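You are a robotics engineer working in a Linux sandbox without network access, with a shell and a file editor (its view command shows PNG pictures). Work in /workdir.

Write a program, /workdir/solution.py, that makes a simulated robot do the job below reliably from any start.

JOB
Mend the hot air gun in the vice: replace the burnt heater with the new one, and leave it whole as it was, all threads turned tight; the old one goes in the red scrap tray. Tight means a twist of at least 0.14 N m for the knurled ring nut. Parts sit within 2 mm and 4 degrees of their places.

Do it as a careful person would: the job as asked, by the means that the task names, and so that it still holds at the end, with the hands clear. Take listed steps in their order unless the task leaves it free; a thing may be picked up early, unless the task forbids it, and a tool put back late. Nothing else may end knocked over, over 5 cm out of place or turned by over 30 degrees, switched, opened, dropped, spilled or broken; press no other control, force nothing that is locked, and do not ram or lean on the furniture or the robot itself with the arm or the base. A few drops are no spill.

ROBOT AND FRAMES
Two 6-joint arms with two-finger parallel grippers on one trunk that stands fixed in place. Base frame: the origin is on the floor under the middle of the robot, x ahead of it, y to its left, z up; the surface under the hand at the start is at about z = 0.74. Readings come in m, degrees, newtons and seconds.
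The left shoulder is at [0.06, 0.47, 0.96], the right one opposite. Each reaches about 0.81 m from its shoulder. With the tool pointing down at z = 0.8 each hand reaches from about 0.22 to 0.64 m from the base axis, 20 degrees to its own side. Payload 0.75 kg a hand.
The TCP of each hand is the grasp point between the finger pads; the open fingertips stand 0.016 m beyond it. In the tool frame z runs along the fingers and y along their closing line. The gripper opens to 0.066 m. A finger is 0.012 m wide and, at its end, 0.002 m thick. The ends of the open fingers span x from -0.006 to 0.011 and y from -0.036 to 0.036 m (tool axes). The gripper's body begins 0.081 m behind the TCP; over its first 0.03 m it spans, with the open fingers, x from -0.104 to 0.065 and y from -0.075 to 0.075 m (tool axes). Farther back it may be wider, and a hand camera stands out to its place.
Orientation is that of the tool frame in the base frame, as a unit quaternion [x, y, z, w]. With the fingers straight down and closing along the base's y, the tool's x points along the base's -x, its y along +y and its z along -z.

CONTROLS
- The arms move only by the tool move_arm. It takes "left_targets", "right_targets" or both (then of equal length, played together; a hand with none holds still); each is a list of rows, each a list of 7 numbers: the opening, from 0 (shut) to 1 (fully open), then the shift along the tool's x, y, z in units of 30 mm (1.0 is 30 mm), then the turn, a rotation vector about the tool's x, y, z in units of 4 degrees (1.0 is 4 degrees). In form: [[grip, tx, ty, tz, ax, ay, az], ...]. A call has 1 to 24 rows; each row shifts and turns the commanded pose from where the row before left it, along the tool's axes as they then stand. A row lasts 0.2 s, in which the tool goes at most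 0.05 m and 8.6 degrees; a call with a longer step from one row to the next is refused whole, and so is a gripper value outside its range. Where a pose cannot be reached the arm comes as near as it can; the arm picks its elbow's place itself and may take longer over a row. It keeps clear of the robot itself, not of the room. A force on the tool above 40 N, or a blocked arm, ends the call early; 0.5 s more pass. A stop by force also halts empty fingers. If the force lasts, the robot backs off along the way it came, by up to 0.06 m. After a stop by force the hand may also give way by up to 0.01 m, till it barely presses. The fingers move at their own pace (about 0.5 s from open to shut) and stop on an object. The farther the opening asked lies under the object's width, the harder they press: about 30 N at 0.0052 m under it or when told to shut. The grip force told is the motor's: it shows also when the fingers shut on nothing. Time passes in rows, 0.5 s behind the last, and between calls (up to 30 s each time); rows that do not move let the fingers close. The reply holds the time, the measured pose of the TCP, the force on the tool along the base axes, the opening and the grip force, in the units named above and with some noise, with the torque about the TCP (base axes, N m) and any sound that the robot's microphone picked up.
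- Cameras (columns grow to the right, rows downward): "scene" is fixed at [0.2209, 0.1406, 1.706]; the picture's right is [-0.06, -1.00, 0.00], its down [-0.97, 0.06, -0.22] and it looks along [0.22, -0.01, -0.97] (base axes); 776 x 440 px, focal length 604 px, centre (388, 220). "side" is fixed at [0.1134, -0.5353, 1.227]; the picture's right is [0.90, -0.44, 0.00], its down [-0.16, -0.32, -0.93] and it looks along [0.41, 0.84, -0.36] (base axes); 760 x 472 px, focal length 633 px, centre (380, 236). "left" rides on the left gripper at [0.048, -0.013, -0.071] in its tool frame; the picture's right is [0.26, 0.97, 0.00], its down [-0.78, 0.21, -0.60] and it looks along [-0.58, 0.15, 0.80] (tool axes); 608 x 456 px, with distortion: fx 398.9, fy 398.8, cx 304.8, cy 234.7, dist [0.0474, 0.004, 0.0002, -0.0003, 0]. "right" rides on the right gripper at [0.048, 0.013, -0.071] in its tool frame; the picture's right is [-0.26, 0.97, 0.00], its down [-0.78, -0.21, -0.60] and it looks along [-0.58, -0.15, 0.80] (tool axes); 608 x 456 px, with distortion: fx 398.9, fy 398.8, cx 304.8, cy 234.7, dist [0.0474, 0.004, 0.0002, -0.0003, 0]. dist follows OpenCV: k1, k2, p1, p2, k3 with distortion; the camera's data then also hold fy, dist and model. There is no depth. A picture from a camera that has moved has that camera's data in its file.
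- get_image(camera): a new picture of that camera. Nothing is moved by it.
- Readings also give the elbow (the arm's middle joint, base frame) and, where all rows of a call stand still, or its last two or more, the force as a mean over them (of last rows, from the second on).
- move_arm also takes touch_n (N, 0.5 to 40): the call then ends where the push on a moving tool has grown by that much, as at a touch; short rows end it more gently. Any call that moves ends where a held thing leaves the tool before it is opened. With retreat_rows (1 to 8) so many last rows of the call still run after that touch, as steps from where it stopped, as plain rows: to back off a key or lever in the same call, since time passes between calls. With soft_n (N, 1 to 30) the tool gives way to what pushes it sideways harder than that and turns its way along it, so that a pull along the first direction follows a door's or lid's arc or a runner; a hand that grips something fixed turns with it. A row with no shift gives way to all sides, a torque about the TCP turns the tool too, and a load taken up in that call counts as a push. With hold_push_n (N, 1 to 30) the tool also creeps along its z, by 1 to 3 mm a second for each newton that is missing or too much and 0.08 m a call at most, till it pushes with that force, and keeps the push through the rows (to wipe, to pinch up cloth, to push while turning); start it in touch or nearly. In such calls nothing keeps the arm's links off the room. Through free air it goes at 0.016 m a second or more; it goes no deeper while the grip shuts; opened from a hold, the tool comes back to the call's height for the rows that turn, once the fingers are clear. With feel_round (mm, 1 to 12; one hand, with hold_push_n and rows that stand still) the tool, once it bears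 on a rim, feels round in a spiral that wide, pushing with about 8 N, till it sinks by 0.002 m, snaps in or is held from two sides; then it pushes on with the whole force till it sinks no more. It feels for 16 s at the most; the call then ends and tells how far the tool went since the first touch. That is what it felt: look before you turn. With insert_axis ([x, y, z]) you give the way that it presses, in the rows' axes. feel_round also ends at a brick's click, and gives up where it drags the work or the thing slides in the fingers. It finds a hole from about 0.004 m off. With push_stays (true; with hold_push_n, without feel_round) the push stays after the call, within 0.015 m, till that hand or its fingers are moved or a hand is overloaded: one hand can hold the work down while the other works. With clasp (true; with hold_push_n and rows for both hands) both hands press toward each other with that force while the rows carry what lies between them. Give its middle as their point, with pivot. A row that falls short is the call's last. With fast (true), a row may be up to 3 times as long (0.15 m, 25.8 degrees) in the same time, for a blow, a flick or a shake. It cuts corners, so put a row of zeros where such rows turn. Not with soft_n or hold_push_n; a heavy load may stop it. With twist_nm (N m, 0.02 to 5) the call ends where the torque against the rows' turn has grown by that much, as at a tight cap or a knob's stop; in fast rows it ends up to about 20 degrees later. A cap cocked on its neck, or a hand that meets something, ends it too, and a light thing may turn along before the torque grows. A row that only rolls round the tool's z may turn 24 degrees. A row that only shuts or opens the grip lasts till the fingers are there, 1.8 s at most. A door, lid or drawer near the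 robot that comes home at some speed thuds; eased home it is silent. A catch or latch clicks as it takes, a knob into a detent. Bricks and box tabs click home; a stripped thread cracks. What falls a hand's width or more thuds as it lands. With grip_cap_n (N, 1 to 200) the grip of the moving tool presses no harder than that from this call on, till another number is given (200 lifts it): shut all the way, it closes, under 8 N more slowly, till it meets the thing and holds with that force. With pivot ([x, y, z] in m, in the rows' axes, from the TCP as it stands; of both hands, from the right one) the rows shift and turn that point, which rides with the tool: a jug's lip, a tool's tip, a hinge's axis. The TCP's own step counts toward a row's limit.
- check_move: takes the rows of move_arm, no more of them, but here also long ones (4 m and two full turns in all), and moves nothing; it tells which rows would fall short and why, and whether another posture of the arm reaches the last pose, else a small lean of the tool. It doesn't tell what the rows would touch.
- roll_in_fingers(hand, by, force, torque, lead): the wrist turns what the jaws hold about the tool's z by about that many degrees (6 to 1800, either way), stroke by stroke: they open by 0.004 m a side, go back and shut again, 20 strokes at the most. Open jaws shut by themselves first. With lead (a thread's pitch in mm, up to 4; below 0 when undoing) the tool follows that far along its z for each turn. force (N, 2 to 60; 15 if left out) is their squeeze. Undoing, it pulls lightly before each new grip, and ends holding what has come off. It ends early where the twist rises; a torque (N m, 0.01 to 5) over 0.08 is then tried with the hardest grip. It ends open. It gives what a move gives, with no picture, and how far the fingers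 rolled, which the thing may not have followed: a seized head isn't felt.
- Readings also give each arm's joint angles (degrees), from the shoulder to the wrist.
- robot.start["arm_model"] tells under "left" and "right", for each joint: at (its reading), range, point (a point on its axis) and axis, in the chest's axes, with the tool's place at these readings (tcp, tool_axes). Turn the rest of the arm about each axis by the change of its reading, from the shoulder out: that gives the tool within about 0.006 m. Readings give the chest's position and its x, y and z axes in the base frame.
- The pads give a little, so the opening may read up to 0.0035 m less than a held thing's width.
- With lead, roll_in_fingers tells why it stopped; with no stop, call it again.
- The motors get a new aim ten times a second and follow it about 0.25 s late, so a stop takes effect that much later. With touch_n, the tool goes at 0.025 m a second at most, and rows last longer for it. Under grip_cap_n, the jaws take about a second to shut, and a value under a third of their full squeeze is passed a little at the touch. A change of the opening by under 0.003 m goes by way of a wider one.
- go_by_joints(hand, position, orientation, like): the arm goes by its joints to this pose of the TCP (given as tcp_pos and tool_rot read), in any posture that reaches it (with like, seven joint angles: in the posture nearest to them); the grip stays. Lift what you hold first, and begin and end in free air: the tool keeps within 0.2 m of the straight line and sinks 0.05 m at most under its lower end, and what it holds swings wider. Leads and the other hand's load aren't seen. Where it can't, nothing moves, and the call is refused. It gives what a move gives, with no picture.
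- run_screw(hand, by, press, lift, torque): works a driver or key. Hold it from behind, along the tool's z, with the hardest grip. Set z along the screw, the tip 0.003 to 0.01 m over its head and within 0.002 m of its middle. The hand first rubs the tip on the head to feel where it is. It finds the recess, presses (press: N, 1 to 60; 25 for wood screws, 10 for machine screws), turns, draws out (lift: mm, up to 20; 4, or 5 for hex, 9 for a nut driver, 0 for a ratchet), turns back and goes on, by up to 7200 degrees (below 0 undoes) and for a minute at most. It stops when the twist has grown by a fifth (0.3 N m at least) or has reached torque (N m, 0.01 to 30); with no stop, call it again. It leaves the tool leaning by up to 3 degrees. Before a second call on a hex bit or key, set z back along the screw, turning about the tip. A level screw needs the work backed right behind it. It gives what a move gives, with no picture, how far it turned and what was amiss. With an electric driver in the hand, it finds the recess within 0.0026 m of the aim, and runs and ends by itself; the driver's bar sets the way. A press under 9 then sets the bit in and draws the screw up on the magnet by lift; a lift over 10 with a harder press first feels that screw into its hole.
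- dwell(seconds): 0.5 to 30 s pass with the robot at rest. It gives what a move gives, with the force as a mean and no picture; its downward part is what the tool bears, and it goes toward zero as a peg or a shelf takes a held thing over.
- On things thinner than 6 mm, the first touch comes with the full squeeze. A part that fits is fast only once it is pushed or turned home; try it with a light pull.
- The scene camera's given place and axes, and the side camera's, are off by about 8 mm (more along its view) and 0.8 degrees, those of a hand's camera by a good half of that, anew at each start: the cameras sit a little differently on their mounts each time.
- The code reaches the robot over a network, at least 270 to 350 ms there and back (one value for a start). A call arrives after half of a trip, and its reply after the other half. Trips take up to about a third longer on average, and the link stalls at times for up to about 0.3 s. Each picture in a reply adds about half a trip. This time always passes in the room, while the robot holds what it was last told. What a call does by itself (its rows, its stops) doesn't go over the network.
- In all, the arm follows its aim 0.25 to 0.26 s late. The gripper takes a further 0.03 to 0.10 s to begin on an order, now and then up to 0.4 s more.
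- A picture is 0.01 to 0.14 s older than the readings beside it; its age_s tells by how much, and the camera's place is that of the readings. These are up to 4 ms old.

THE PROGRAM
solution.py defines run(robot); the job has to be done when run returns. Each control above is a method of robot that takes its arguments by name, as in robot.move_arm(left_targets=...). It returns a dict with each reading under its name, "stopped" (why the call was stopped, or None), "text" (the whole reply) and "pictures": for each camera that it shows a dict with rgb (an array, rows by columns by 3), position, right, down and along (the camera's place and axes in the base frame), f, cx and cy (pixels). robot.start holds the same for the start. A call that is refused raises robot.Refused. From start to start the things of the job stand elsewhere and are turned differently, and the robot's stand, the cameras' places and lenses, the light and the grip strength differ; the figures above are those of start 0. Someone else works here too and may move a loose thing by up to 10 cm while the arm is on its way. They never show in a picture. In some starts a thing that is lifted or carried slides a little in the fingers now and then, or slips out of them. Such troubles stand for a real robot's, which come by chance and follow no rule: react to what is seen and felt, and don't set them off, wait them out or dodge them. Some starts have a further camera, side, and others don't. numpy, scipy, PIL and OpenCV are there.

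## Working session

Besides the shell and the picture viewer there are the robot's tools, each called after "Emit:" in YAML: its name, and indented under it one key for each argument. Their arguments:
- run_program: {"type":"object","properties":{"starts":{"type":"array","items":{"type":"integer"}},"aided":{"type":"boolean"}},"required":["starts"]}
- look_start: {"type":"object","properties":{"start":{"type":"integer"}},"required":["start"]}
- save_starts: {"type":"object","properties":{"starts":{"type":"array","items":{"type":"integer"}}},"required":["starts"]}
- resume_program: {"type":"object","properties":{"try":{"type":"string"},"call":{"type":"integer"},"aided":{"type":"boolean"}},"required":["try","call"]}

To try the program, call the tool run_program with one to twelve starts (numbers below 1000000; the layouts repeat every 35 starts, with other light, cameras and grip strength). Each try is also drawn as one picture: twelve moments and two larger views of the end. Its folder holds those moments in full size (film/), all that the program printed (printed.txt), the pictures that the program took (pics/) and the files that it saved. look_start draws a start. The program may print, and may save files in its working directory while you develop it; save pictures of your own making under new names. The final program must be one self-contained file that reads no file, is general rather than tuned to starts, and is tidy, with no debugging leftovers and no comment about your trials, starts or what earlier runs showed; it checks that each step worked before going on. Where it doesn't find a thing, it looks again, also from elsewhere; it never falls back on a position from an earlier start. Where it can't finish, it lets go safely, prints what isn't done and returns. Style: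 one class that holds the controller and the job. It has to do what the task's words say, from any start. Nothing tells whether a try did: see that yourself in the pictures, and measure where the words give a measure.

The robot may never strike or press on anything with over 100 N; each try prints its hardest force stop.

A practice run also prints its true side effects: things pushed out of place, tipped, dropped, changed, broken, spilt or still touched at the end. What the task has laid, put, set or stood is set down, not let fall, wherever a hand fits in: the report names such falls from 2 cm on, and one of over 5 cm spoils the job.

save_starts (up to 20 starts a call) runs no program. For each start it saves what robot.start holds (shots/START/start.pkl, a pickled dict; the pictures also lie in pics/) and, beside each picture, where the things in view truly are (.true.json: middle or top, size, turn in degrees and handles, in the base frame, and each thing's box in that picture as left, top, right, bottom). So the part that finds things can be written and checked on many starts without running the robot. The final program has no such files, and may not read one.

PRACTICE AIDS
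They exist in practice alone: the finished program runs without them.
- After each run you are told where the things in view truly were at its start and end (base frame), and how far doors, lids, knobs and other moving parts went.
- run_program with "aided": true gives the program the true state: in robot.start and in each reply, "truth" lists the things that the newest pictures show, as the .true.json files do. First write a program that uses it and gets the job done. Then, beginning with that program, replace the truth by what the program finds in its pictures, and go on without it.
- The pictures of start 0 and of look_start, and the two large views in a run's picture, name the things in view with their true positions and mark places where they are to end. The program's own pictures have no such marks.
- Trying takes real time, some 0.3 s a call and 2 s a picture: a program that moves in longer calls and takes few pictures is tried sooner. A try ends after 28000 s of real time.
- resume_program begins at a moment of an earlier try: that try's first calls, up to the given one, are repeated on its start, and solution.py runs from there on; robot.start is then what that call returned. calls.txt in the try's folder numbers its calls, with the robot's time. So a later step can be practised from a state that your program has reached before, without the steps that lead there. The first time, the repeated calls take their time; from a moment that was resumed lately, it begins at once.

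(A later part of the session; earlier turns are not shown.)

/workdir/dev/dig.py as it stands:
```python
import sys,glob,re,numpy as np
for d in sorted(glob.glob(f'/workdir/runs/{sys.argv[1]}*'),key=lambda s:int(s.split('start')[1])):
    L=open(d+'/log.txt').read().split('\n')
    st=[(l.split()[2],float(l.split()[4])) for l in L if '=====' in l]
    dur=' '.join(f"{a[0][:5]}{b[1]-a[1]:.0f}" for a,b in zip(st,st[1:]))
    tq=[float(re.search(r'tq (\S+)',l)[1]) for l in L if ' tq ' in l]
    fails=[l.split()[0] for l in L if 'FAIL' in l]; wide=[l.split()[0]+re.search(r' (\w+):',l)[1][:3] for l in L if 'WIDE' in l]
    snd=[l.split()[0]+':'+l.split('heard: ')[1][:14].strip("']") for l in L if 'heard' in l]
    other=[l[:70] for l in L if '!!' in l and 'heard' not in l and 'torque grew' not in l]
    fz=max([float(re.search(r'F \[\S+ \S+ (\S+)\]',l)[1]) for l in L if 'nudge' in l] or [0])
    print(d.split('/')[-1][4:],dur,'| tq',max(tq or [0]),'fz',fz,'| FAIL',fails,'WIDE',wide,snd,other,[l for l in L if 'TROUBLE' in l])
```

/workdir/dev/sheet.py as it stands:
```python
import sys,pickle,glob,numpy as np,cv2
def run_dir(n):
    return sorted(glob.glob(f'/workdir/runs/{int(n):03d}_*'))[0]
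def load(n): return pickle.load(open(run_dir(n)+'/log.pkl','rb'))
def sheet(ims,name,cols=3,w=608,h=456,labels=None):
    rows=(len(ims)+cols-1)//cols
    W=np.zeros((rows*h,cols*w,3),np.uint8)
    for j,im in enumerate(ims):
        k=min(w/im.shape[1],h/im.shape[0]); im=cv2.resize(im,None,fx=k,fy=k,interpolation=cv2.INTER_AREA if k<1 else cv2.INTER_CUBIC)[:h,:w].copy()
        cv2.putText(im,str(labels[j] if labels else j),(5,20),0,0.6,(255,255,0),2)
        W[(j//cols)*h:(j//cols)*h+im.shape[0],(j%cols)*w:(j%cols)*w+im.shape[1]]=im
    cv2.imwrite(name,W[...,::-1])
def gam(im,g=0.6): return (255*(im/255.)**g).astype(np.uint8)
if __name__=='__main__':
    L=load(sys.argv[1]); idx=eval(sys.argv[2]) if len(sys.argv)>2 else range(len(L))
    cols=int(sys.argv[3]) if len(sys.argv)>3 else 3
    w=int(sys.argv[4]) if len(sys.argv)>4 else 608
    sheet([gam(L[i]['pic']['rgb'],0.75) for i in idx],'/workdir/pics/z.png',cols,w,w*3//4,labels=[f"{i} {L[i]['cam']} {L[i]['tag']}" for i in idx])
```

Emit:
run_program:
  starts: [23,26,28,17,5,34]
  aided: true

```text
start 23: the program ran to its end; ended at 518 s after 232 calls; force stops 0; side effects: none; picture: runs/026_start23/film.png
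truly, at the start (base frame, m): steel heater tube middle [0.505, 0.155, 0.891], turned -90.0 degrees; new heater middle [0.45, 0.011, 0.782], turned -69.0 degrees; knurled ring nut middle [0.505, 0.155, 0.85], turned -90.0 degrees; scrap top [0.515, 0.325, 0.744], turned -87.0 degrees; earpiece middle [0.423, -0.113, 0.754], turned -95.0 degrees; heater stand middle [0.45, 0.011, 0.753], turned -69.0 degrees; wide camera middle [0.483, -0.113, 0.755], turned -98.0 degrees; main board middle [0.483, -0.171, 0.754], turned -87.0 degrees; small parts board middle [0.495, -0.175, 0.746], turned -90.0 degrees; main board cover middle [0.555, -0.145, 0.752], turned -93.0 degrees; red scrap tray middle [0.515, 0.325, 0.754], turned -87.0 degrees; vibration motor middle [0.555, -0.225, 0.754], turned -90.0 degrees
truly, at the end (base frame, m): steel heater tube middle [0.505, 0.155, 0.891], turned -85.0 degrees; new heater middle [0.505, 0.155, 0.871], turned -91.0 degrees; knurled ring nut middle [0.505, 0.155, 0.85], turned 106.0 degrees; burnt heater middle [0.506, 0.328, 0.753], turned -176.0 degrees; scrap top [0.515, 0.325, 0.744], turned -87.0 degrees; red scrap tray middle [0.515, 0.325, 0.754], turned -87.0 degrees; front camera middle [0.423, -0.233, 0.754], turned -86.0 degrees; copper shield can middle [0.483, -0.233, 0.752], turned -94.0 degrees; empty phone frame middle [0.515, -0.4, 0.754], turned -90.0 degrees; main board middle [0.483, -0.171, 0.754], turned -87.0 degrees; small parts board middle [0.495, -0.175, 0.746], turned -90.0 degrees; vibration motor middle [0.555, -0.225, 0.754], turned -90.0 degrees; wide camera middle [0.483, -0.113, 0.755], turned -98.0 degrees
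Done.

start 26: the program ran to its end; ended at 189 s after 70 calls; force stops 0; side effects: hg tube on the floor; hg nut on the floor; picture: runs/026_start26/film.png
truly, at the start (base frame, m): steel heater tube middle [0.505, 0.155, 0.891], turned -90.0 degrees; new heater middle [0.439, 0.015, 0.782], turned -123.0 degrees; knurled ring nut middle [0.505, 0.155, 0.85], turned -90.0 degrees; scrap top [0.515, 0.325, 0.744], turned -87.0 degrees; heater stand middle [0.439, 0.015, 0.753], turned -123.0 degrees; earpiece middle [0.423, -0.113, 0.754], turned -95.0 degrees; main camera middle [0.423, -0.175, 0.755], turned -84.0 degrees; wide camera middle [0.483, -0.113, 0.755], turned -98.0 degrees; main board middle [0.483, -0.171, 0.754], turned -87.0 degrees; front camera middle [0.423, -0.233, 0.754], turned -86.0 degrees; small parts board middle [0.495, -0.175, 0.746], turned -90.0 degrees; main board cover middle [0.555, -0.145, 0.752], turned -93.0 degrees; copper shield can middle [0.483, -0.233, 0.752], turned -94.0 degrees; vibration motor middle [0.555, -0.225, 0.754], turned -90.0 degrees; red scrap tray middle [0.515, 0.325, 0.754], turned -87.0 degrees
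truly, at the end (base frame, m): steel heater tube middle [0.276, 0.268, 0.014], turned -123.0 degrees; new heater middle [0.439, 0.015, 0.782], turned -123.0 degrees; knurled ring nut middle [0.292, 0.252, 0.017], turned 49.0 degrees; burnt heater middle [0.505, 0.155, 0.871], turned -90.0 degrees; scrap top [0.515, 0.325, 0.744], turned -87.0 degrees; front camera middle [0.423, -0.233, 0.754], turned -86.0 degrees; red scrap tray middle [0.515, 0.325, 0.754], turned -87.0 degrees; main camera middle [0.423, -0.175, 0.755], turned -84.0 degrees; copper shield can middle [0.483, -0.233, 0.752], turned -94.0 degrees; empty phone frame middle [0.515, -0.4, 0.754], turned -90.0 degrees; main board middle [0.483, -0.171, 0.754], turned -87.0 degrees; earpiece middle [0.423, -0.113, 0.754], turned -95.0 degrees; small parts board middle [0.495, -0.175, 0.746], turned -90.0 degrees; vibration motor middle [0.555, -0.225, 0.754], turned -90.0 degrees; wide camera middle [0.483, -0.113, 0.755], turned -98.0 degrees
Trouble: a pose is out of reach.
Trouble: a pose is out of reach.
Trouble: a pose is out of reach.
Trouble: a pose is out of reach.
Trouble: a pose is out of reach.
Not done: the burnt heater is not in the scrap tray, the new heater is not fitted, the ring nut is not tight.

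start 28: the program ran to its end; ended at 555 s after 229 calls; force stops 0; side effects: none; picture: runs/026_start28/film.png
truly, at the start (base frame, m): steel heater tube middle [0.455, 0.105, 0.891], turned -90.0 degrees; new heater middle [0.365, -0.065, 0.782], turned -81.0 degrees; knurled ring nut middle [0.455, 0.105, 0.85], turned -90.0 degrees; scrap top [0.465, 0.275, 0.744], turned -87.0 degrees; heater stand middle [0.365, -0.065, 0.753], turned -81.0 degrees; earpiece middle [0.373, -0.163, 0.754], turned -95.0 degrees; wide camera middle [0.433, -0.163, 0.755], turned -98.0 degrees; main camera middle [0.373, -0.225, 0.755], turned -84.0 degrees; main board middle [0.433, -0.221, 0.754], turned -87.0 degrees; small parts board middle [0.445, -0.225, 0.746], turned -90.0 degrees; main board cover middle [0.505, -0.195, 0.752], turned -93.0 degrees; front camera middle [0.373, -0.283, 0.754], turned -86.0 degrees; copper shield can middle [0.433, -0.283, 0.752], turned -94.0 degrees; red scrap tray middle [0.465, 0.275, 0.754], turned -87.0 degrees
truly, at the end (base frame, m): steel heater tube middle [0.455, 0.104, 0.891], turned -89.0 degrees; new heater middle [0.455, 0.105, 0.871], turned -91.0 degrees; knurled ring nut middle [0.455, 0.105, 0.85], turned 98.0 degrees; burnt heater middle [0.458, 0.28, 0.753], turned -177.0 degrees; scrap top [0.465, 0.275, 0.744], turned -87.0 degrees; front camera middle [0.373, -0.283, 0.754], turned -86.0 degrees; red scrap tray middle [0.465, 0.275, 0.754], turned -87.0 degrees; main camera middle [0.373, -0.225, 0.755], turned -84.0 degrees; copper shield can middle [0.433, -0.283, 0.752], turned -94.0 degrees; main board middle [0.433, -0.221, 0.754], turned -87.0 degrees; earpiece middle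 [0.373, -0.163, 0.754], turned -95.0 degrees; empty phone frame middle [0.465, -0.45, 0.754], turned -90.0 degrees; small parts board middle [0.445, -0.225, 0.746], turned -90.0 degrees; vibration motor middle [0.505, -0.275, 0.754], turned -90.0 degrees; wide camera middle [0.433, -0.163, 0.755], turned -98.0 degrees; main board cover middle [0.505, -0.195, 0.752], turned -93.0 degrees
Done.

start 17: the program ran to its end; ended at 313 s after 134 calls; force stops 0; side effects: none; picture: runs/026_start17/film.png
truly, at the start (base frame, m): steel heater tube middle [0.455, 0.105, 0.891], turned -90.0 degrees; new heater middle [0.56, -0.063, 0.782], turned -77.0 degrees; knurled ring nut middle [0.455, 0.105, 0.85], turned -90.0 degrees; scrap top [0.465, 0.275, 0.744], turned -87.0 degrees; earpiece middle [0.373, -0.163, 0.754], turned -95.0 degrees; wide camera middle [0.433, -0.163, 0.755], turned -98.0 degrees; main camera middle [0.373, -0.225, 0.755], turned -84.0 degrees; main board middle [0.433, -0.221, 0.754], turned -87.0 degrees; main board cover middle [0.505, -0.195, 0.752], turned -93.0 degrees; small parts board middle [0.445, -0.225, 0.746], turned -90.0 degrees; heater stand middle [0.56, -0.063, 0.753], turned -77.0 degrees; front camera middle [0.373, -0.283, 0.754], turned -86.0 degrees; copper shield can middle [0.433, -0.283, 0.752], turned -94.0 degrees; red scrap tray middle [0.465, 0.275, 0.754], turned -87.0 degrees
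truly, at the end (base frame, m): steel heater tube middle [0.325, 0.185, 0.783], turned -91.0 degrees; new heater middle [0.56, -0.063, 0.782], turned -77.0 degrees; knurled ring nut middle [0.325, 0.184, 0.747], turned 90.0 degrees; burnt heater middle [0.461, 0.276, 0.753], turned -177.0 degrees; scrap top [0.465, 0.275, 0.744], turned -87.0 degrees; front camera middle [0.373, -0.283, 0.754], turned -86.0 degrees; main camera middle [0.373, -0.225, 0.755], turned -84.0 degrees; red scrap tray middle [0.465, 0.275, 0.754], turned -87.0 degrees; copper shield can middle [0.433, -0.283, 0.752], turned -94.0 degrees; main board middle [0.433, -0.221, 0.754], turned -87.0 degrees; earpiece middle [0.373, -0.163, 0.754], turned -95.0 degrees; empty phone frame middle [0.465, -0.45, 0.754], turned -90.0 degrees; small parts board middle [0.445, -0.225, 0.746], turned -90.0 degrees; vibration motor middle [0.505, -0.275, 0.754], turned -90.0 degrees; wide camera middle [0.433, -0.163, 0.755], turned -98.0 degrees; main board cover middle [0.505, -0.195, 0.752], turned -93.0 degrees
Trouble: stopped in row 21 (left hand): the held thing left the tool; the commanded pose is now the measured one.
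Trouble: the heater tube has slipped.
Trouble: there is no way to reach the new heater.
Trouble: there is no way to reach the new heater.
Trouble: there is no way to reach the new heater.
Trouble: there is no way to reach the new heater.
Not done: the new heater is not fitted, the ring nut is not tight.

start 5: the program ran to its end; ended at 553 s after 229 calls; force stops 0; side effects: none; picture: runs/026_start5/film.png
truly, at the start (base frame, m): steel heater tube middle [0.505, 0.155, 0.891], turned -90.0 degrees; new heater middle [0.47, 0.02, 0.782], turned -115.0 degrees; knurled ring nut middle [0.505, 0.155, 0.85], turned -90.0 degrees; scrap top [0.515, 0.325, 0.744], turned -87.0 degrees; earpiece middle [0.423, -0.113, 0.754], turned -95.0 degrees; heater stand middle [0.47, 0.02, 0.753], turned -115.0 degrees; main camera middle [0.423, -0.175, 0.755], turned -84.0 degrees; wide camera middle [0.483, -0.113, 0.755], turned -98.0 degrees; red scrap tray middle [0.515, 0.325, 0.754], turned -87.0 degrees; main board middle [0.483, -0.171, 0.754], turned -87.0 degrees; small parts board middle [0.495, -0.175, 0.746], turned -90.0 degrees; copper shield can middle [0.483, -0.233, 0.752], turned -94.0 degrees; main board cover middle [0.555, -0.145, 0.752], turned -93.0 degrees; vibration motor middle [0.555, -0.225, 0.754], turned -90.0 degrees
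truly, at the end (base frame, m): steel heater tube middle [0.506, 0.155, 0.891], turned -86.0 degrees; new heater middle [0.505, 0.155, 0.871], turned -89.0 degrees; knurled ring nut middle [0.505, 0.155, 0.85], turned 109.0 degrees; burnt heater middle [0.506, 0.327, 0.753], turned -176.0 degrees; scrap top [0.515, 0.325, 0.744], turned -87.0 degrees; front camera middle [0.423, -0.233, 0.754], turned -86.0 degrees; red scrap tray middle [0.515, 0.325, 0.754], turned -87.0 degrees; main camera middle [0.423, -0.175, 0.755], turned -84.0 degrees; copper shield can middle [0.483, -0.233, 0.752], turned -94.0 degrees; empty phone frame middle [0.515, -0.4, 0.754], turned -90.0 degrees; main board middle [0.483, -0.171, 0.754], turned -87.0 degrees; earpiece middle [0.423, -0.113, 0.754], turned -95.0 degrees; small parts board middle [0.495, -0.175, 0.746], turned -90.0 degrees; vibration motor middle [0.555, -0.225, 0.754], turned -90.0 degrees; wide camera middle [0.483, -0.113, 0.755], turned -98.0 degrees
Done.

start 34: the program ran to its end; ended at 655 s after 288 calls; force stops 2, the hardest at 61 N; side effects: none; picture: runs/026_start34/film.png
truly, at the start (base frame, m): steel heater tube middle [0.455, 0.105, 0.891], turned -90.0 degrees; new heater middle [0.372, -0.031, 0.782], turned -86.0 degrees; knurled ring nut middle [0.455, 0.105, 0.85], turned -90.0 degrees; scrap top [0.465, 0.275, 0.744], turned -87.0 degrees; heater stand middle [0.372, -0.031, 0.753], turned -86.0 degrees; earpiece middle [0.373, -0.163, 0.754], turned -95.0 degrees; wide camera middle [0.433, -0.163, 0.755], turned -98.0 degrees; main camera middle [0.373, -0.225, 0.755], turned -84.0 degrees; main board middle [0.433, -0.221, 0.754], turned -87.0 degrees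; small parts board middle [0.445, -0.225, 0.746], turned -90.0 degrees; main board cover middle [0.505, -0.195, 0.752], turned -93.0 degrees; red scrap tray middle [0.465, 0.275, 0.754], turned -87.0 degrees; front camera middle [0.373, -0.283, 0.754], turned -86.0 degrees; copper shield can middle [0.433, -0.283, 0.752], turned -94.0 degrees
truly, at the end (base frame, m): steel heater tube middle [0.454, 0.105, 0.891], turned -91.0 degrees; new heater middle [0.455, 0.105, 0.871], turned -90.0 degrees; knurled ring nut middle [0.455, 0.105, 0.85], turned -79.0 degrees; burnt heater middle [0.461, 0.277, 0.753], turned -179.0 degrees; scrap top [0.465, 0.275, 0.744], turned -87.0 degrees; front camera middle [0.373, -0.283, 0.754], turned -86.0 degrees; red scrap tray middle [0.465, 0.275, 0.754], turned -87.0 degrees; main camera middle [0.373, -0.225, 0.755], turned -84.0 degrees; copper shield can middle [0.433, -0.283, 0.752], turned -94.0 degrees; main board middle [0.433, -0.221, 0.754], turned -87.0 degrees; earpiece middle [0.373, -0.163, 0.754], turned -95.0 degrees; empty phone frame middle [0.465, -0.45, 0.754], turned -90.0 degrees; small parts board middle [0.445, -0.225, 0.746], turned -90.0 degrees; wide camera middle [0.433, -0.163, 0.755], turned -98.0 degrees; vibration motor middle [0.505, -0.275, 0.754], turned -90.0 degrees; main board cover middle [0.505, -0.195, 0.752], turned -93.0 degrees
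Trouble: stopped in row 9 (left hand): the force on the tool passed its limit at 61 N (the readings are from after the stop); the commanded pose is now the measured one.
Trouble: stopped in row 8 (left hand): the force on the tool passed its limit at 49 N (the readings are from after the stop); the commanded pose is now the measured one.
Done.
```

```bash
cd /workdir; python3 dev/dig.py 026; cat dev/lg.sh; echo; sed -n '/park_tube/,$p' runs/026_start26/log.txt | cut -c1-220 | head -60
```

```text
start5 surve31 undo_76 park_34 scrap50 fit_n82 refit165 tight110 | tq 0.45 fz 7.5 | FAIL [] WIDE ['168tub'] ['73:pop', '118:snap'] [] []
start17 surve28 undo_76 park_23 find_11 park_31 park_37 scrap42 fit_n21 fit_n12 fit_n13 fit_n13 | tq 0 fz -1.3 | FAIL [] WIDE ['72tub'] ['101:pop'] ['56   !! stopped in row 21 (left hand): the held thing left the tool; t'] ['56 TROUBLE park_tube stopped in row 21 (left hand): the held thing left the tool; the commanded pose is now the measured one', '71 TROUBLE park_tube the heater tube has slipped', '115 TROUBLE fit_new there is no way to reach the new heater', '120 TROUBLE fit_new there is no way to reach the new heater', '125 TROUBLE fit_new there is no way to reach the new heater', '130 TROUBLE fit_new there is no way to reach the new heater']
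start23 surve31 undo_75 park_34 scrap42 fit_n94 refit123 tight114 | tq 0.42 fz 4.3 | FAIL [] WIDE ['179tub'] ['71:pop', '121:snap'] [] []
start26 surve29 undo_80 park_36 park_10 park_12 park_15 | tq 0 fz 2.0 | FAIL [] WIDE [] ['69:thud', '70:thud'] [] ['60 TROUBLE park_tube a pose is out of reach', '62 TROUBLE park_tube a pose is out of reach', '64 TROUBLE park_tube a pose is out of reach', '66 TROUBLE park_tube a pose is out of reach', '68 TROUBLE put_down a pose is out of reach']
start28 surve30 undo_76 park_42 scrap47 fit_n96 refit153 tight104 | tq 0.44 fz 5.7 | FAIL [] WIDE ['122new', '179tub'] ['74:pop', '123:snap'] [] []
start34 surve31 undo_86 undo_40 undo_74 park_46 scrap43 fit_n91 refit131 tight106 | tq 0.57 fz 4.4 | FAIL [] WIDE ['225tub'] ['50:pop', '177:snap'] ['69   !! stopped in row 8 (left hand): the force on the tool passed its'] ['50 TROUBLE undo_nut stopped in row 9 (left hand): the force on the tool passed its limit at 61 N (the readings are from after the stop); the commanded pose is now the measured one', '69 TROUBLE undo_nut stopped in row 8 (left hand): the force on the tool passed its limit at 49 N (the readings are from after the stop); the commanded pose is now the measured one']
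#!/bin/bash
# lg.sh run from to [regex]
awk -v a=$2 -v b=$3 '$1>=a && $1<=b' runs/$1/log.txt | grep -E "${4:-.}" | sed 's/  */ /g' | cut -c1-${5:-170}

48 ===== park_tube t 108.3
50   go [500.0 159.4 948.3] h-35 t4 err [-0.5 0.1 1.0] 0.4 3s F [5.9 -4.9 3.7]
51 fol OK 0.71  n496 s1 vice:0.75 tube:0.70 nut:0.63 D[0.8 -0.1 0.3 -3.1 0.8 1.9] tube[-4.6 3.4 0.3] t0.1/0 nut[-3.8 3.4 0.4] t0.3/0 
52   go [502.9 157.3 898.4] h-35 t4 err [-1.3 1.2 -1.6] 0.4 4s F [-6.9 5.0 -0.7]
53 fol OK 0.69  n727 s1 vice:0.69 tube:0.75 nut:0.62 D[0.8 -0.1 0.4 -3.1 0.7 1.8] tube[-4.7 3.5 0.3] t0.1/0 nut[-3.7 3.5 0.1] t0.5/0 
54     nudge [-1.5 1.4 -1.1] -> [0.8 -0.5 2.2] aimz -1.8 F [-10.9 7.9 -2.3] 
55     nudge [0.8 -0.5 2.2] -> [-0.5 0.3 -2.1] aimz 1.0 F [6.2 -4.2 2.0] 
56     nudge [-0.5 0.3 -2.1] -> [1.1 -0.6 1.4] aimz -1.0 F [-11.2 7.4 -2.0] 
57     nudge [1.1 -0.6 1.4] -> [-0.5 0.4 -1.7] aimz 1.1 F [6.8 -4.0 1.8] 
57   go [502.8 157.4 898.3] h-35 t4 err [-0.5 0.4 -1.7] 0.4 12s F [6.8 -4.0 1.8]
58   grip 0.0207 25.9
59   go [502.1 157.8 971.3] h-36 t4 err [-0.6 0.3 -1.3] 0.5 6s F [-5.6 4.7 -1.7]
60 fol OK 0.66/0.67/0.67/0.67/0.67/0.66/0.65  n320 s3 tube:0.70 nut:0.62 D[0.8 -0.1 0.4 -3.1 0.7 1.8] tube[-3.8 3.7 0.2] t0.3/0 nut[-4.0 3.9 1.0] t0.1/0 H[-3.6 -0.0 -49.4]
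60 TROUBLE park_tube a pose is out of reach
61   go [501.5 158.4 1040.7] h-36 t3 err [0.2 0.4 2.0] 0.2 9s F [-14.5 10.8 -8.7]
61 ===== park_tube t 144.6
62 fol OK 0.66/0.67/0.67/0.67/0.67/0.67/0.66  n318 s1 tube:0.69 nut:0.64 D[0.8 -0.1 0.4 -3.1 0.7 1.8] tube[-3.5 3.0 0.6] t0.3/0 nut[-2.7 3.2 0.3] t0.1/0 H[-3.4 0.0 -49.4]
62 TROUBLE park_tube a pose is out of reach
63   go [469.0 181.7 1113.1] h-36 t3 err [2.7 -2.0 -7.2] 0.8 10s F [8.7 -7.2 5.0]
63 ===== park_tube t 154.6
64 fol OK 0.67/0.67/0.67/0.67/0.67/0.66/0.66  n317 s0 tube:0.69 nut:0.64 D[0.8 -0.1 0.4 -3.1 0.7 1.8] tube[-1.7 3.4 1.0] t1.3/1 nut[-1.5 2.9 1.6] t0.8/1 H[-3.4 0.0 -49.4]
64 TROUBLE park_tube a pose is out of reach
65   go [422.5 214.6 1175.6] h-36 t2 err [2.9 -1.9 -4.3] 0.5 12s F [9.2 -7.4 7.3]
65 ===== park_tube t 166.5
66 fol OK 0.68/0.69/0.69/0.69/0.69/0.68/0.69  n317 s0 tube:0.70 nut:0.66 D[0.8 -0.1 0.4 -3.1 0.7 1.8] tube[-2.6 3.3 0.8] t2.0/2 nut[-2.8 3.1 0.3] t1.5/2 H[-3.4 0.0 -49.4]
66 TROUBLE park_tube a pose is out of reach
68   go [294.0 305.1 1240.3] h-36 t2 err [-1.4 1.3 1.5] 0.3 15s F [1.3 -0.1 2.4]
68 ===== park_tube t 181.1
68 TROUBLE put_down a pose is out of reach
69   !! None ['heard: thud']
70   !! None ['heard: thud']
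70   go [300.0 350.0 1030.0] h-20 t0 err [0.6 -0.7 1.1] 0.5 4s F [1.1 -0.4 -0.6]
```

```bash
cd /workdir; cat dev/off.py | head -60; dev/lg.sh 026_start34 14 100 . 200
```

```text
# offline helpers
import sys,glob,pickle; sys.path.insert(0,'/workdir/dev')
from debug import *
from sheet import sheet
def state(run,n):
    d=sorted(glob.glob(f'/workdir/runs/{run}*'))[0]
    snap,raw,cam=pickle.load(open(f'{d}/v/{n}.pkl','rb'))
    J=HeaterSwap.__new__(HeaterSwap); J.__dict__.update(snap); J.raw=raw
    return J,make_view(raw,cam)
def zoom(J,view,names,box=None,k=3,change=None,g=0.7,dots=True):
    x0,y0,x1,y1=box or (0,0,*view.size)
    im=(255*(J.raw['rgb'][y0:y1,x0:x1]/255.)**g).astype(np.uint8); im=cv2.resize(im,None,fx=k,fy=k,interpolation=cv2.INTER_CUBIC)
    if dots:
      for n,m in J.outlines(view,names,change,spacing=5).items():
        px,nn=edge_normals(view,m,J.in_view(view,n,change)); d,w=choose_edges(*edge_offers(view,px,nn,3),1.2)
        for p,ww in zip((px-[x0,y0]+.5)*k-.5,w): cv2.circle(im,tuple(np.round(p).astype(int)),1,(0,255,0) if ww>.4 else (255,0,255),-1)
    return im
def show(ims,cols=None):
    h=max(i.shape[0] for i in ims); w=max(i.shape[1] for i in ims); sheet(ims,'/workdir/pics/z.png',cols or len(ims),w,h)
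def plot(x,y,c=None,title='',w=360,h=260,xl=None,yl=None,line=False):
    im=np.full((h,w,3),255,np.uint8); x=np.asarray(x,float); y=np.asarray(y,float)
    xl=xl or (x.min(),x.max()+1e-9); yl=yl or (y.min(),y.max()+1e-9)
    X=lambda v:int(35+(v-xl[0])/(xl[1]-xl[0])*(w-45)); Y=lambda v:int(h-18-(v-yl[0])/(yl[1]-yl[0])*(h-40))
    for lim,ax in((xl,0),(yl,1)):
        s=10**np.floor(np.log10((lim[1]-lim[0])/3)); s*=[k for k in(1,2,5,10) if (lim[1]-lim[0])/(s*k)<8][0]
        for v in np.arange(np.ceil(lim[0]/s),np.floor(lim[1]/s)+1)*s:
            col=(120,)*3 if abs(v)<1e-9 else (220,)*3
            if ax==0: cv2.line(im,(X(v),20),(X(v),h-18),col); cv2.putText(im,f'{v:g}',(X(v)-8,h-4),0,.35,(0,0,0))
            else: cv2.line(im,(35,Y(v)),(w-10,Y(v)),col); cv2.putText(im,f'{v:g}',(0,Y(v)+4),0,.35,(0,0,0))
    c=np.arange(len(x)) if c is None else np.asarray(c,float); cs=cv2.applyColorMap(((c-c.min())/(np.ptp(c)+1e-9)*255).astype(np.uint8),cv2.COLORMAP_JET)[:,0,::-1]
    for i,(a,b,k) in enumerate(zip(x,y,cs)):
        cv2.circle(im,(X(a),Y(b)),2,tuple(map(int,k)),-1)
        if line and i: cv2.line(im,(X(x[i-1]),Y(y[i-1])),(X(a),Y(b)),(150,150,150))
    cv2.putText(im,title,(60,14),0,.45,(0,0,0)); return im
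def replay(run,ns,act):
    """Carries the estimates through the saved pictures ns; act(J,view,n) does the looking."""
    J=None
    for n in ns:
        K,v=state(run,n)
        if J is not None:
            way=np.linalg.norm((K.q-J.q)*[1,1,1,1,1,0.1]); J.doubt[:6,:6]+=np.diag(min(0.025+0.3*way,0.5)*np.radians([1,1,1,3,3,3]))**2
            for k in('q','state','truth','raw'): setattr(J,k,getattr(K,k))
            for k in('finger a','finger b'): J.things[k]=K.things[k]
        else: J=K
        act(J,v,n)
    return J
14 fol OK 0.76 n674 s0 vice:0.78 tube:0.75 nut:0.68 D[0.7 0.1 0.1 -2.3 -0.3 -0.5] tube[1.2 2.5 -0.1] t0.0/0 nut[1.2 2.5 -0.3] t0.0/0 
14 ===== undo_nut t 30.9
16 go [419.3 141.2 895.0] h-42 t0 err [-0.6 1.1 0.3] 0.3 2s F [-7.4 6.5 -1.5]
17 fol OK 0.77 n691 s1 vice:0.78 tube:0.78 nut:0.70 D[0.6 0.3 -0.2 -2.3 -0.3 -0.4] tube[1.6 1.9 -0.0] t0.0/0 nut[1.7 1.9 -0.5] t0.1/0 
18 go [456.8 106.9 872.8] h-42 t0 err [-0.5 0.4 -1.4] 0.2 4s F [-9.0 8.0 -1.5]
19 fol OK 0.75 n782 s1 vice:0.78 tube:0.80 nut:0.62 D[0.7 0.1 0.0 -2.3 -0.4 -0.4] tube[1.0 2.5 0.1] t0.1/0 nut[1.3 2.4 -0.8] t0.1/0 
20 go [456.3 107.4 864.5] h-42 t0 err [0.1 0.3 -3.4] 0.3 3s F [-4.5 3.5 -1.3]
23 see OK 0.73 n839 s6 vice:0.77 tube:0.81 nut:0.60 D[0.6 0.2 -0.1 -1.9 -0.2 -0.5][-0.2 -0.5 0.1] tube[1.1 1.6 0.1] t0.1/0 nut[1.1 1.6 -0.3] t0.1/0 
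24 go [456.1 106.6 865.0] h-203 t0 err [1.0 -0.0 -2.4] 0.1 4s F [1.1 -1.8 0.3]
25 grip 0.0344 28.7
29 see OK 0.74 n814 s1 vice:0.77 tube:0.79 nut:0.62 D[0.5 0.2 -0.1 -2.0 -0.3 -0.6][-0.2 -0.5 0.1] tube[1.2 1.8 0.1] t0.1/0 nut[1.2 1.8 0.2] t0.2/0 
29 go [456.2 106.8 866.5] h-203 t0 err [-0.0 0.5 -3.4] 0.3 0s F [-3.4 3.2 -0.2]
30 grip 0.0349 22.8
34 see OK 0.74 n810 s1 vice:0.77 tube:0.79 nut:0.62 D[0.6 0.2 -0.1 -2.0 -0.3 -0.6][-0.2 -0.5 0.1] tube[1.2 1.8 0.1] t0.1/0 nut[1.2 1.8 0.5] t0.3/0 
36 nudge [-0.0 1.9 -0.6] -> [1.1 0.4 0.7] aimz -0.3 F [-8.3 8.3 -0.9] 
36 go [456.2 106.8 867.8] h-203 t0 err [1.1 0.4 0.7] 0.2 6s F [-8.3 8.3 -0.9]
37 grip 0.0348 22.8
41 see OK 0.74 n794 s1 vice:0.77 tube:0.80 nut:0.61 D[0.6 0.2 -0.1 -2.0 -0.3 -0.6][-0.2 -0.5 0.0] tube[1.2 1.8 0.1] t0.0/0 nut[1.1 1.8 -0.2] t0.3/0 
41 go [456.2 106.8 869.1] h-203 t0 err [1.1 -0.5 -0.2] 0.2 0s F [-1.5 2.1 1.4]
42 grip 0.0342 23.0
48 see OK 0.74 n790 s4 vice:0.78 tube:0.80 nut:0.61 D[0.6 0.2 -0.1 -1.9 -0.2 -0.5][-0.2 -0.4 0.0] tube[1.3 1.7 0.1] t0.0/0 nut[1.2 1.7 0.3] t0.4/0 
48 go [456.3 106.7 869.6] h-203 t0 err [0.6 -0.7 -0.7] 0.5 0s F [0.3 -0.4 1.4]
49 grip 0.0351 23.1
50 !! stopped in row 9 (left hand): the force on the tool passed its limit at 61 N (the readings are from after the stop); the commanded pose is now the measured one ['heard: pop']
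50 TROUBLE undo_nut stopped in row 9 (left hand): the force on the tool passed its limit at 61 N (the readings are from after the stop); the commanded pose is now the measured one
52 go [455.3 126.1 908.0] h-73 t4 err [4.7 1.5 3.9] 1.4 3s F [5.0 -3.9 2.3]
52 ===== undo_nut t 117.3
54 go [419.4 140.5 899.6] h-43 t0 err [3.6 2.1 0.8] 1.3 3s F [-3.4 3.9 -0.6]
55 fol OK 0.76 n691 s2 vice:0.78 tube:0.78 nut:0.66 D[0.7 0.3 -0.1 -2.2 -0.2 -0.5] tube[0.4 1.7 0.1] t0.0/0 nut[1.3 1.8 0.2] t0.4/0 
56 go [456.3 106.7 877.5] h-43 t0 err [4.4 -1.0 3.5] 1.0 4s F [-5.0 4.3 0.3]
57 fol OK 0.70 n731 s1 vice:0.75 tube:0.71 nut:0.57 D[0.7 0.2 -0.1 -2.2 -0.2 -0.5] tube[0.2 1.9 0.2] t0.1/0 nut[1.0 1.9 0.2] t0.3/0 
58 go [456.1 106.9 869.5] h-43 t0 err [3.7 0.9 1.7] 0.9 3s F [-5.2 4.6 -0.8]
61 see OK 0.74 n786 s1 vice:0.77 tube:0.78 nut:0.61 D[0.7 0.2 -0.1 -2.2 -0.2 -0.5][-0.3 -0.4 0.1] tube[0.3 1.9 0.2] t0.0/0 nut[1.1 1.9 0.3] t0.3/0 
66 nudge [1.9 1.1 -0.2] -> [2.4 0.7 0.0] aimz 0.1 F [-1.4 1.2 0.3] 
67 nudge [2.4 0.7 0.0] -> [2.4 0.4 -0.2] aimz 0.3 F [-0.8 0.3 -0.9] 
67 go [456.2 106.8 869.6] h-203 t0 err [2.4 0.4 -0.2] 0.5 16s F [-0.8 0.3 -0.9]
68 grip 0.0344 28.5
69 !! stopped in row 8 (left hand): the force on the tool passed its limit at 49 N (the readings are from after the stop); the commanded pose is now the measured one []
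69 TROUBLE undo_nut stopped in row 8 (left hand): the force on the tool passed its limit at 49 N (the readings are from after the stop); the commanded pose is now the measured one
71 go [465.7 127.6 911.3] h-93 t3 err [1.0 -1.4 -0.1] 1.0 3s F [5.1 -3.8 2.1]
71 ===== undo_nut t 157.0
73 go [466.2 127.0 950.4] h-93 t2 err [2.6 -2.0 3.5] 1.4 2s F [-9.8 8.2 -2.3]
74 go [419.3 140.6 950.4] h-43 t0 err [-0.1 -0.3 1.3] 1.1 3s F [-5.1 4.3 -2.1]
75 go [419.3 140.6 899.6] h-43 t0 err [-0.4 0.2 1.4] 0.5 2s F [-4.0 2.2 0.5]
76 fol OK 0.77 n688 s1 vice:0.79 tube:0.78 nut:0.69 D[0.6 0.2 -0.0 -2.0 -0.3 -0.5] tube[1.1 1.9 0.2] t0.0/0 nut[0.9 1.9 0.3] t0.3/0 
77 go [456.0 106.9 877.6] h-43 t0 err [1.7 -1.7 1.3] 0.5 4s F [-5.3 4.1 -0.9]
78 fol OK 0.73 n756 s1 vice:0.78 tube:0.75 nut:0.58 D[0.6 0.2 -0.1 -2.0 -0.2 -0.5] tube[1.2 1.7 0.2] t0.0/0 nut[1.0 1.7 0.3] t0.3/0 
79 go [456.1 106.7 869.6] h-43 t0 err [0.0 0.2 1.2] 0.3 3s F [-7.4 6.9 -1.0]
82 see OK 0.74 n790 s0 vice:0.78 tube:0.81 nut:0.61 D[0.6 0.2 -0.1 -2.0 -0.3 -0.5][-0.2 -0.3 0.1] tube[1.2 1.7 0.2] t0.0/0 nut[1.1 1.7 0.3] t0.3/0 
82 go [456.2 106.7 869.6] h-203 t0 err [-0.1 -0.2 1.1] 0.5 0s F [-5.0 5.3 -0.7]
83 grip 0.0339 28.5
87 see OK 0.75 n788 s4 vice:0.79 tube:0.79 nut:0.65 D[0.6 0.2 -0.0 -2.0 -0.3 -0.5][-0.2 -0.3 0.1] tube[1.2 1.8 0.2] t0.0/0 nut[1.0 1.7 -0.1] t0.3/0 
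87 go [456.1 106.7 869.2] h-203 t0 err [0.5 -0.4 1.4] 0.5 0s F [-2.4 2.1 0.8]
88 grip 0.0348 23.0
92 see OK 0.74 n787 s1 vice:0.78 tube:0.81 nut:0.59 D[0.6 0.2 -0.0 -2.0 -0.3 -0.5][-0.2 -0.3 0.1] tube[1.2 1.8 0.2] t0.0/0 nut[1.0 1.7 0.3] t0.4/0 
92 go [456.1 106.7 869.6] h-203 t0 err [0.7 -0.7 1.3] 0.5 0s F [2.5 -1.0 1.0]
93 grip 0.0347 22.4
97 see OK 0.72 n789 s1 vice:0.77 tube:0.79 nut:0.55 D[0.6 0.2 -0.1 -2.0 -0.3 -0.5][-0.2 -0.3 0.1] tube[1.2 1.7 0.2] t0.0/0 nut[1.0 1.7 1.1] t0.4/0 
97 go [456.1 106.6 870.4] h-203 t0 err [-0.2 -0.6 -1.2] 0.4 0s F [0.7 -0.6 1.6]
98 grip 0.0341 23.3
```

```bash
cd /workdir; dev/lg.sh 026_start17 44 120 . 200
```

```text
48 ===== park_tube t 104.2
50 go [463.0 100.1 948.1] h-43 t4 err [0.0 -0.9 2.8] 0.2 3s F [-12.5 10.9 -3.6]
51 fol OK 0.73 n504 s1 vice:0.77 tube:0.68 nut:0.64 D[-0.1 0.1 -0.4 1.8 -3.1 -3.2] tube[9.6 -5.1 0.2] t0.1/0 nut[9.6 -6.1 0.5] t0.2/0 
52 go [465.9 97.6 898.2] h-43 t4 err [-1.0 1.4 -3.3] 0.4 4s F [-9.5 9.2 -1.9]
53 fol OK 0.73 n671 s1 vice:0.76 tube:0.76 nut:0.62 D[-0.1 0.1 -0.3 1.8 -3.2 -3.3] tube[9.6 -5.0 0.2] t0.1/0 nut[9.7 -6.0 0.2] t0.3/0 
54 nudge [-0.4 1.2 -3.0] -> [0.5 -0.4 0.4] aimz 0.8 F [-7.8 6.6 -1.3] 
54 go [465.9 97.7 898.2] h-43 t4 err [0.5 -0.4 0.4] 0.1 4s F [-7.8 6.6 -1.3]
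55 grip 0.0204 33.2
56 !! stopped in row 21 (left hand): the held thing left the tool; the commanded pose is now the measured one []
56 TROUBLE park_tube stopped in row 21 (left hand): the held thing left the tool; the commanded pose is now the measured one
58 go [466.3 96.5 1006.0] h-43 t4 err [-1.0 1.3 1.5] 0.2 3s F [-12.2 11.5 -5.8]
58 ===== find_lost t 127.2
60 go [351.2 140.6 981.9] h-43 t0 err [-0.9 0.4 0.5] 0.6 3s F [-0.4 -0.2 1.4]
61 fol OK 0.69 n433 s0 vice:0.70 D[-0.1 0.1 -0.2 1.7 -3.3 -3.4] 
61 search tube True [464.4 99.1 847.3] tube[10.0 -5.3 -0.7] t0.8/0
62 go [403.7 119.1 995.0] h-43 t0 err [-0.7 1.2 0.9] 0.4 7s F [-8.6 10.1 -4.6]
63 fol OK 0.77 n509 s0 vice:0.78 tube:0.77 nut:0.69 D[-0.1 0.1 -0.1 1.7 -3.3 -3.4] tube[10.0 -5.2 -0.9] t1.0/0 nut[9.4 -5.8 -0.4] t0.7/0 
63 ===== park_tube t 138.4
65 go [463.9 99.9 946.9] h-43 t4 err [0.5 -1.3 -3.6] 0.4 3s F [6.7 -7.2 2.8]
66 fol OK 0.72 n525 s4 vice:0.76 tube:0.67 nut:0.66 D[-0.1 -0.2 0.1 1.8 -3.4 -3.4] tube[9.2 -4.1 -0.4] t0.1/0 nut[9.2 -4.9 -0.7] t0.3/0 
67 go [465.6 98.6 897.6] h-43 t4 err [0.4 0.9 0.5] 0.3 4s F [-5.5 6.1 -0.8]
68 fol OK 0.75 n666 s2 vice:0.77 tube:0.77 nut:0.68 D[-0.2 -0.1 0.1 1.8 -3.4 -3.4] tube[9.3 -4.0 -0.5] t0.1/0 nut[9.4 -4.9 -1.4] t0.3/0 
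69 nudge [0.6 0.9 0.1] -> [-0.4 -0.2 0.3] aimz -0.6 F [-5.9 6.5 -1.5] 
69 go [465.7 98.7 897.6] h-43 t4 err [-0.4 -0.2 0.3] 0.3 4s F [-5.9 6.5 -1.5]
70 grip 0.0204 33.5
71 TROUBLE park_tube the heater tube has slipped
72 fol OK 0.32/0.34/0.68/0.67/0.67/0.69/0.69 WIDE n165 s2 tube:0.69 nut:0.70 D[-0.2 -0.1 0.1 1.8 -3.4 -3.3] tube[10.5 -4.7 -2.8] t0.6/1 nut[9.6 -5.3 -2.8] t0.6/1 H[-7.4 1.1 -101.0]
72 fol OK 0.76 n210 s0 vice:0.77 D[-0.2 -0.1 0.1 1.8 -3.3 -3.3] 
73 go [464.1 99.4 949.2] h-42 t4 err [-0.2 -0.3 -1.7] 0.1 6s F [-1.1 1.1 -0.4]
75 fol OK 0.74 n509 s1 vice:0.77 tube:0.71 nut:0.67 D[-0.2 -0.1 0.1 1.8 -3.4 -3.3] tube[9.4 -4.7 -1.9] t0.0/0 nut[9.4 -4.8 -2.1] t0.3/0 
77 go [464.0 99.0 987.4] h-42 t4 err [-0.8 0.9 -3.0] 0.4 3s F [-10.7 10.1 -4.2]
77 ===== park_tube t 169.8
79 go [463.1 101.4 946.0] h-42 t4 err [-0.6 -0.8 1.7] 0.4 3s F [-3.1 3.0 -0.3]
80 fol OK 0.74 n511 s1 vice:0.77 tube:0.73 nut:0.67 D[-0.2 -0.1 0.2 1.8 -3.4 -3.4] tube[9.4 -4.7 -1.9] t0.1/0 nut[9.5 -4.8 -2.5] t0.5/0 
81 go [465.7 99.0 896.2] h-42 t4 err [-1.2 2.0 -0.5] 0.3 4s F [-10.1 9.3 -1.7]
82 fol OK 0.74 n667 s4 vice:0.76 tube:0.76 nut:0.69 D[-0.2 -0.1 0.3 1.8 -3.5 -3.4] tube[9.1 -4.5 -0.9] t0.3/0 nut[9.4 -4.7 -2.2] t0.4/0 
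83 nudge [-0.5 1.6 -1.8] -> [0.2 0.6 1.0] aimz -1.2 F [-10.5 9.8 -2.4] 
83 go [465.4 99.3 897.2] h-42 t4 err [0.2 0.6 1.0] 0.2 4s F [-10.5 9.8 -2.4]
84 grip 0.0204 32.9
85 go [465.5 99.6 973.2] h-42 t4 err [-1.0 1.1 -0.6] 0.3 6s F [-11.8 9.8 -5.0]
86 fol OK 0.70/0.70 n284 s3 tube:0.76 nut:0.63 D[-0.2 -0.1 0.3 1.8 -3.5 -3.4] tube[9.4 -5.0 -1.2] t0.9/1 nut[8.8 -4.1 -0.3] t0.9/1 H[-4.6 0.0 -51.8]
87 go [335.5 179.9 972.7] h-46 t3 err [-1.3 0.3 -0.3] 0.4 5s F [-1.8 0.3 -1.3]
88 go [335.5 179.9 821.9] h-46 t3 err [-1.8 1.7 -1.2] 0.2 3s F [-5.8 5.5 -0.8]
89 fol OK 0.70/0.70 n282 s0 tube:0.73 nut:0.67 D[-0.2 -0.1 0.3 1.8 -3.5 -3.4] tube[9.9 -3.1 -1.0] t0.2/0 nut[8.8 -3.6 -0.1] t0.4/0 H[-4.6 0.1 -51.8]
90 go [335.4 179.9 790.0] h-46 t3 err [-0.7 -0.1 0.9] 0.1 4s F [-3.0 3.0 1.8]
92 fol OK 0.71/0.72 n314 s2 tube:0.77 nut:0.66 D[-0.1 -0.3 0.3 1.6 -3.3 -3.4] tube[8.9 -3.7 -0.0] t0.1/0 nut[8.8 -3.3 0.3] t0.1/0 
93 go [334.8 179.7 862.2] h-47 t3 err [0.4 -0.6 1.3] 0.2 5s F [-0.8 -0.7 1.3]
93 ===== scrap_old t 206.5
95 go [335.4 178.9 943.0] h-47 t3 err [0.5 -0.1 2.1] 0.2 2s F [1.1 -1.0 2.0]
96 go [464.7 98.8 943.0] h-43 t0 err [-0.2 0.2 -1.0] 0.3 4s F [-5.2 3.2 -1.1]
97 fol OK 0.71 n777 s1 vice:0.75 old:0.67 D[-0.1 -0.1 0.3 1.8 -3.4 -3.3] old[7.7 -4.5 0.9]y-1 t0.2/0 
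98 go [464.2 99.2 892.9] h-43 t0 err [-0.3 0.8 0.7] 0.2 4s F [-5.0 4.8 0.2]
99 fol OK 0.71 n928 s3 vice:0.73 old:0.70 D[-0.1 0.0 -0.1 1.8 -3.2 -3.4] old[7.9 -4.6 0.4]y-1 t0.1/0 
99 go [464.4 99.1 892.4] h-43 t0 err [-0.2 0.6 1.8] 0.2 0s F [-5.0 4.8 0.2]
100 grip 0.0159 33.0
101 !! None ['heard: pop']
101 go [464.2 99.4 924.6] h-42 t0 err [1.0 -0.5 0.1] 0.1 4s F [-9.6 9.4 -3.2]
102 fol OK 0.71/0.71 n369 s0 old:0.72 D[-0.1 0.0 -0.1 1.8 -3.2 -3.4] old[8.6 -4.4 -0.3]y-1 t0.3/0 H[-1.0 -0.0 -56.6]
103 go [473.5 291.6 926.3] h-88 t50 err [-0.5 -1.3 -0.0] 0.4 7s F [-1.7 0.4 -0.4]
104 go [473.5 291.6 834.7] h-88 t50 err [-2.4 -2.0 -3.6] 0.7 3s F [-6.2 0.1 0.5]
105 fol OK 0.68/0.68/0.67/0.68/0.67/0.67/0.67 n373 s0 old:0.68 D[-0.1 0.0 -0.1 1.8 -3.2 -3.3] old[11.4 -4.8 0.1]y24 t50.4/50 H[-1.0 -0.0 -56.7]
105 fol OK 0.80/0.80 n165 s0 tray:0.82 D[-0.2 -0.0 -0.1 1.4 -2.9 -3.3] tray[9.3 -5.5 -0.0]y-1 t0.0/0 
106 go [473.4 291.4 804.7] h-88 t50 err [2.2 -1.3 1.0] 0.5 6s F [3.1 -0.5 -0.5]
107 fol OK 0.66/0.67/0.67/0.66/0.66/0.67/0.64 n370 s0 old:0.67 D[-0.2 -0.0 -0.1 1.4 -2.9 -3.3] old[8.9 -4.7 0.5]y24 t50.4/50 H[-1.0 0.0 -56.7]
107 fol OK 0.79/0.79 n149 s0 tray:0.81 D[-0.1 -0.1 -0.1 1.3 -3.0 -2.9] tray[9.3 -5.2 -0.0]y-1 t0.0/0 
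108 go [473.4 291.7 784.7] h-88 t50 err [2.1 -1.9 1.3] 0.6 6s F [-4.5 0.2 2.1]
110 go [475.4 289.7 846.0] h-88 t50 err [1.5 -1.4 0.3] 0.5 3s F [5.3 0.0 0.7]
110 ===== fit_new t 248.7
111 go [476.9 288.3 916.2] h-88 t50 err [-0.8 -0.3 1.4] 0.5 3s F [-3.6 0.7 1.3]
112 go [442.0 31.1 916.2] h-47 t0 err [2.8 -0.8 0.8] 0.6 6s F [1.9 -1.5 1.4]
113 go [442.0 31.1 896.2] h-47 t0 err [-0.3 0.4 1.7] 0.3 2s F [-5.2 8.0 0.1]
114 fol OK 0.69/0.68 n407 s0 stand:0.67 new:0.72 D[-0.1 0.0 0.0 1.8 -3.3 -3.1] stand[6.5 -5.5 0.0]y-0 t0.0/0 new[6.5 -5.4 -0.4]y-0 t0.0/0 
115 TROUBLE fit_new there is no way to reach the new heater
117 go [434.7 37.5 934.8] h-47 t0 err [1.1 -0.1 -1.5] 0.3 3s F [0.5 -2.7 1.7]
117 ===== fit_new t 269.5
118 go [441.8 31.4 896.2] h-47 t0 err [0.7 0.3 -2.8] 0.4 2s F [-12.8 14.4 -3.2]
119 fol OK 0.70/0.69 n464 s0 stand:0.68 new:0.72 D[-0.1 0.0 0.0 1.8 -3.1 -3.1] stand[6.5 -5.3 0.0]y-0 t0.0/0 new[6.5 -5.4 -0.4]y-0 t0.1/0 
120 TROUBLE fit_new there is no way to reach the new heater
```

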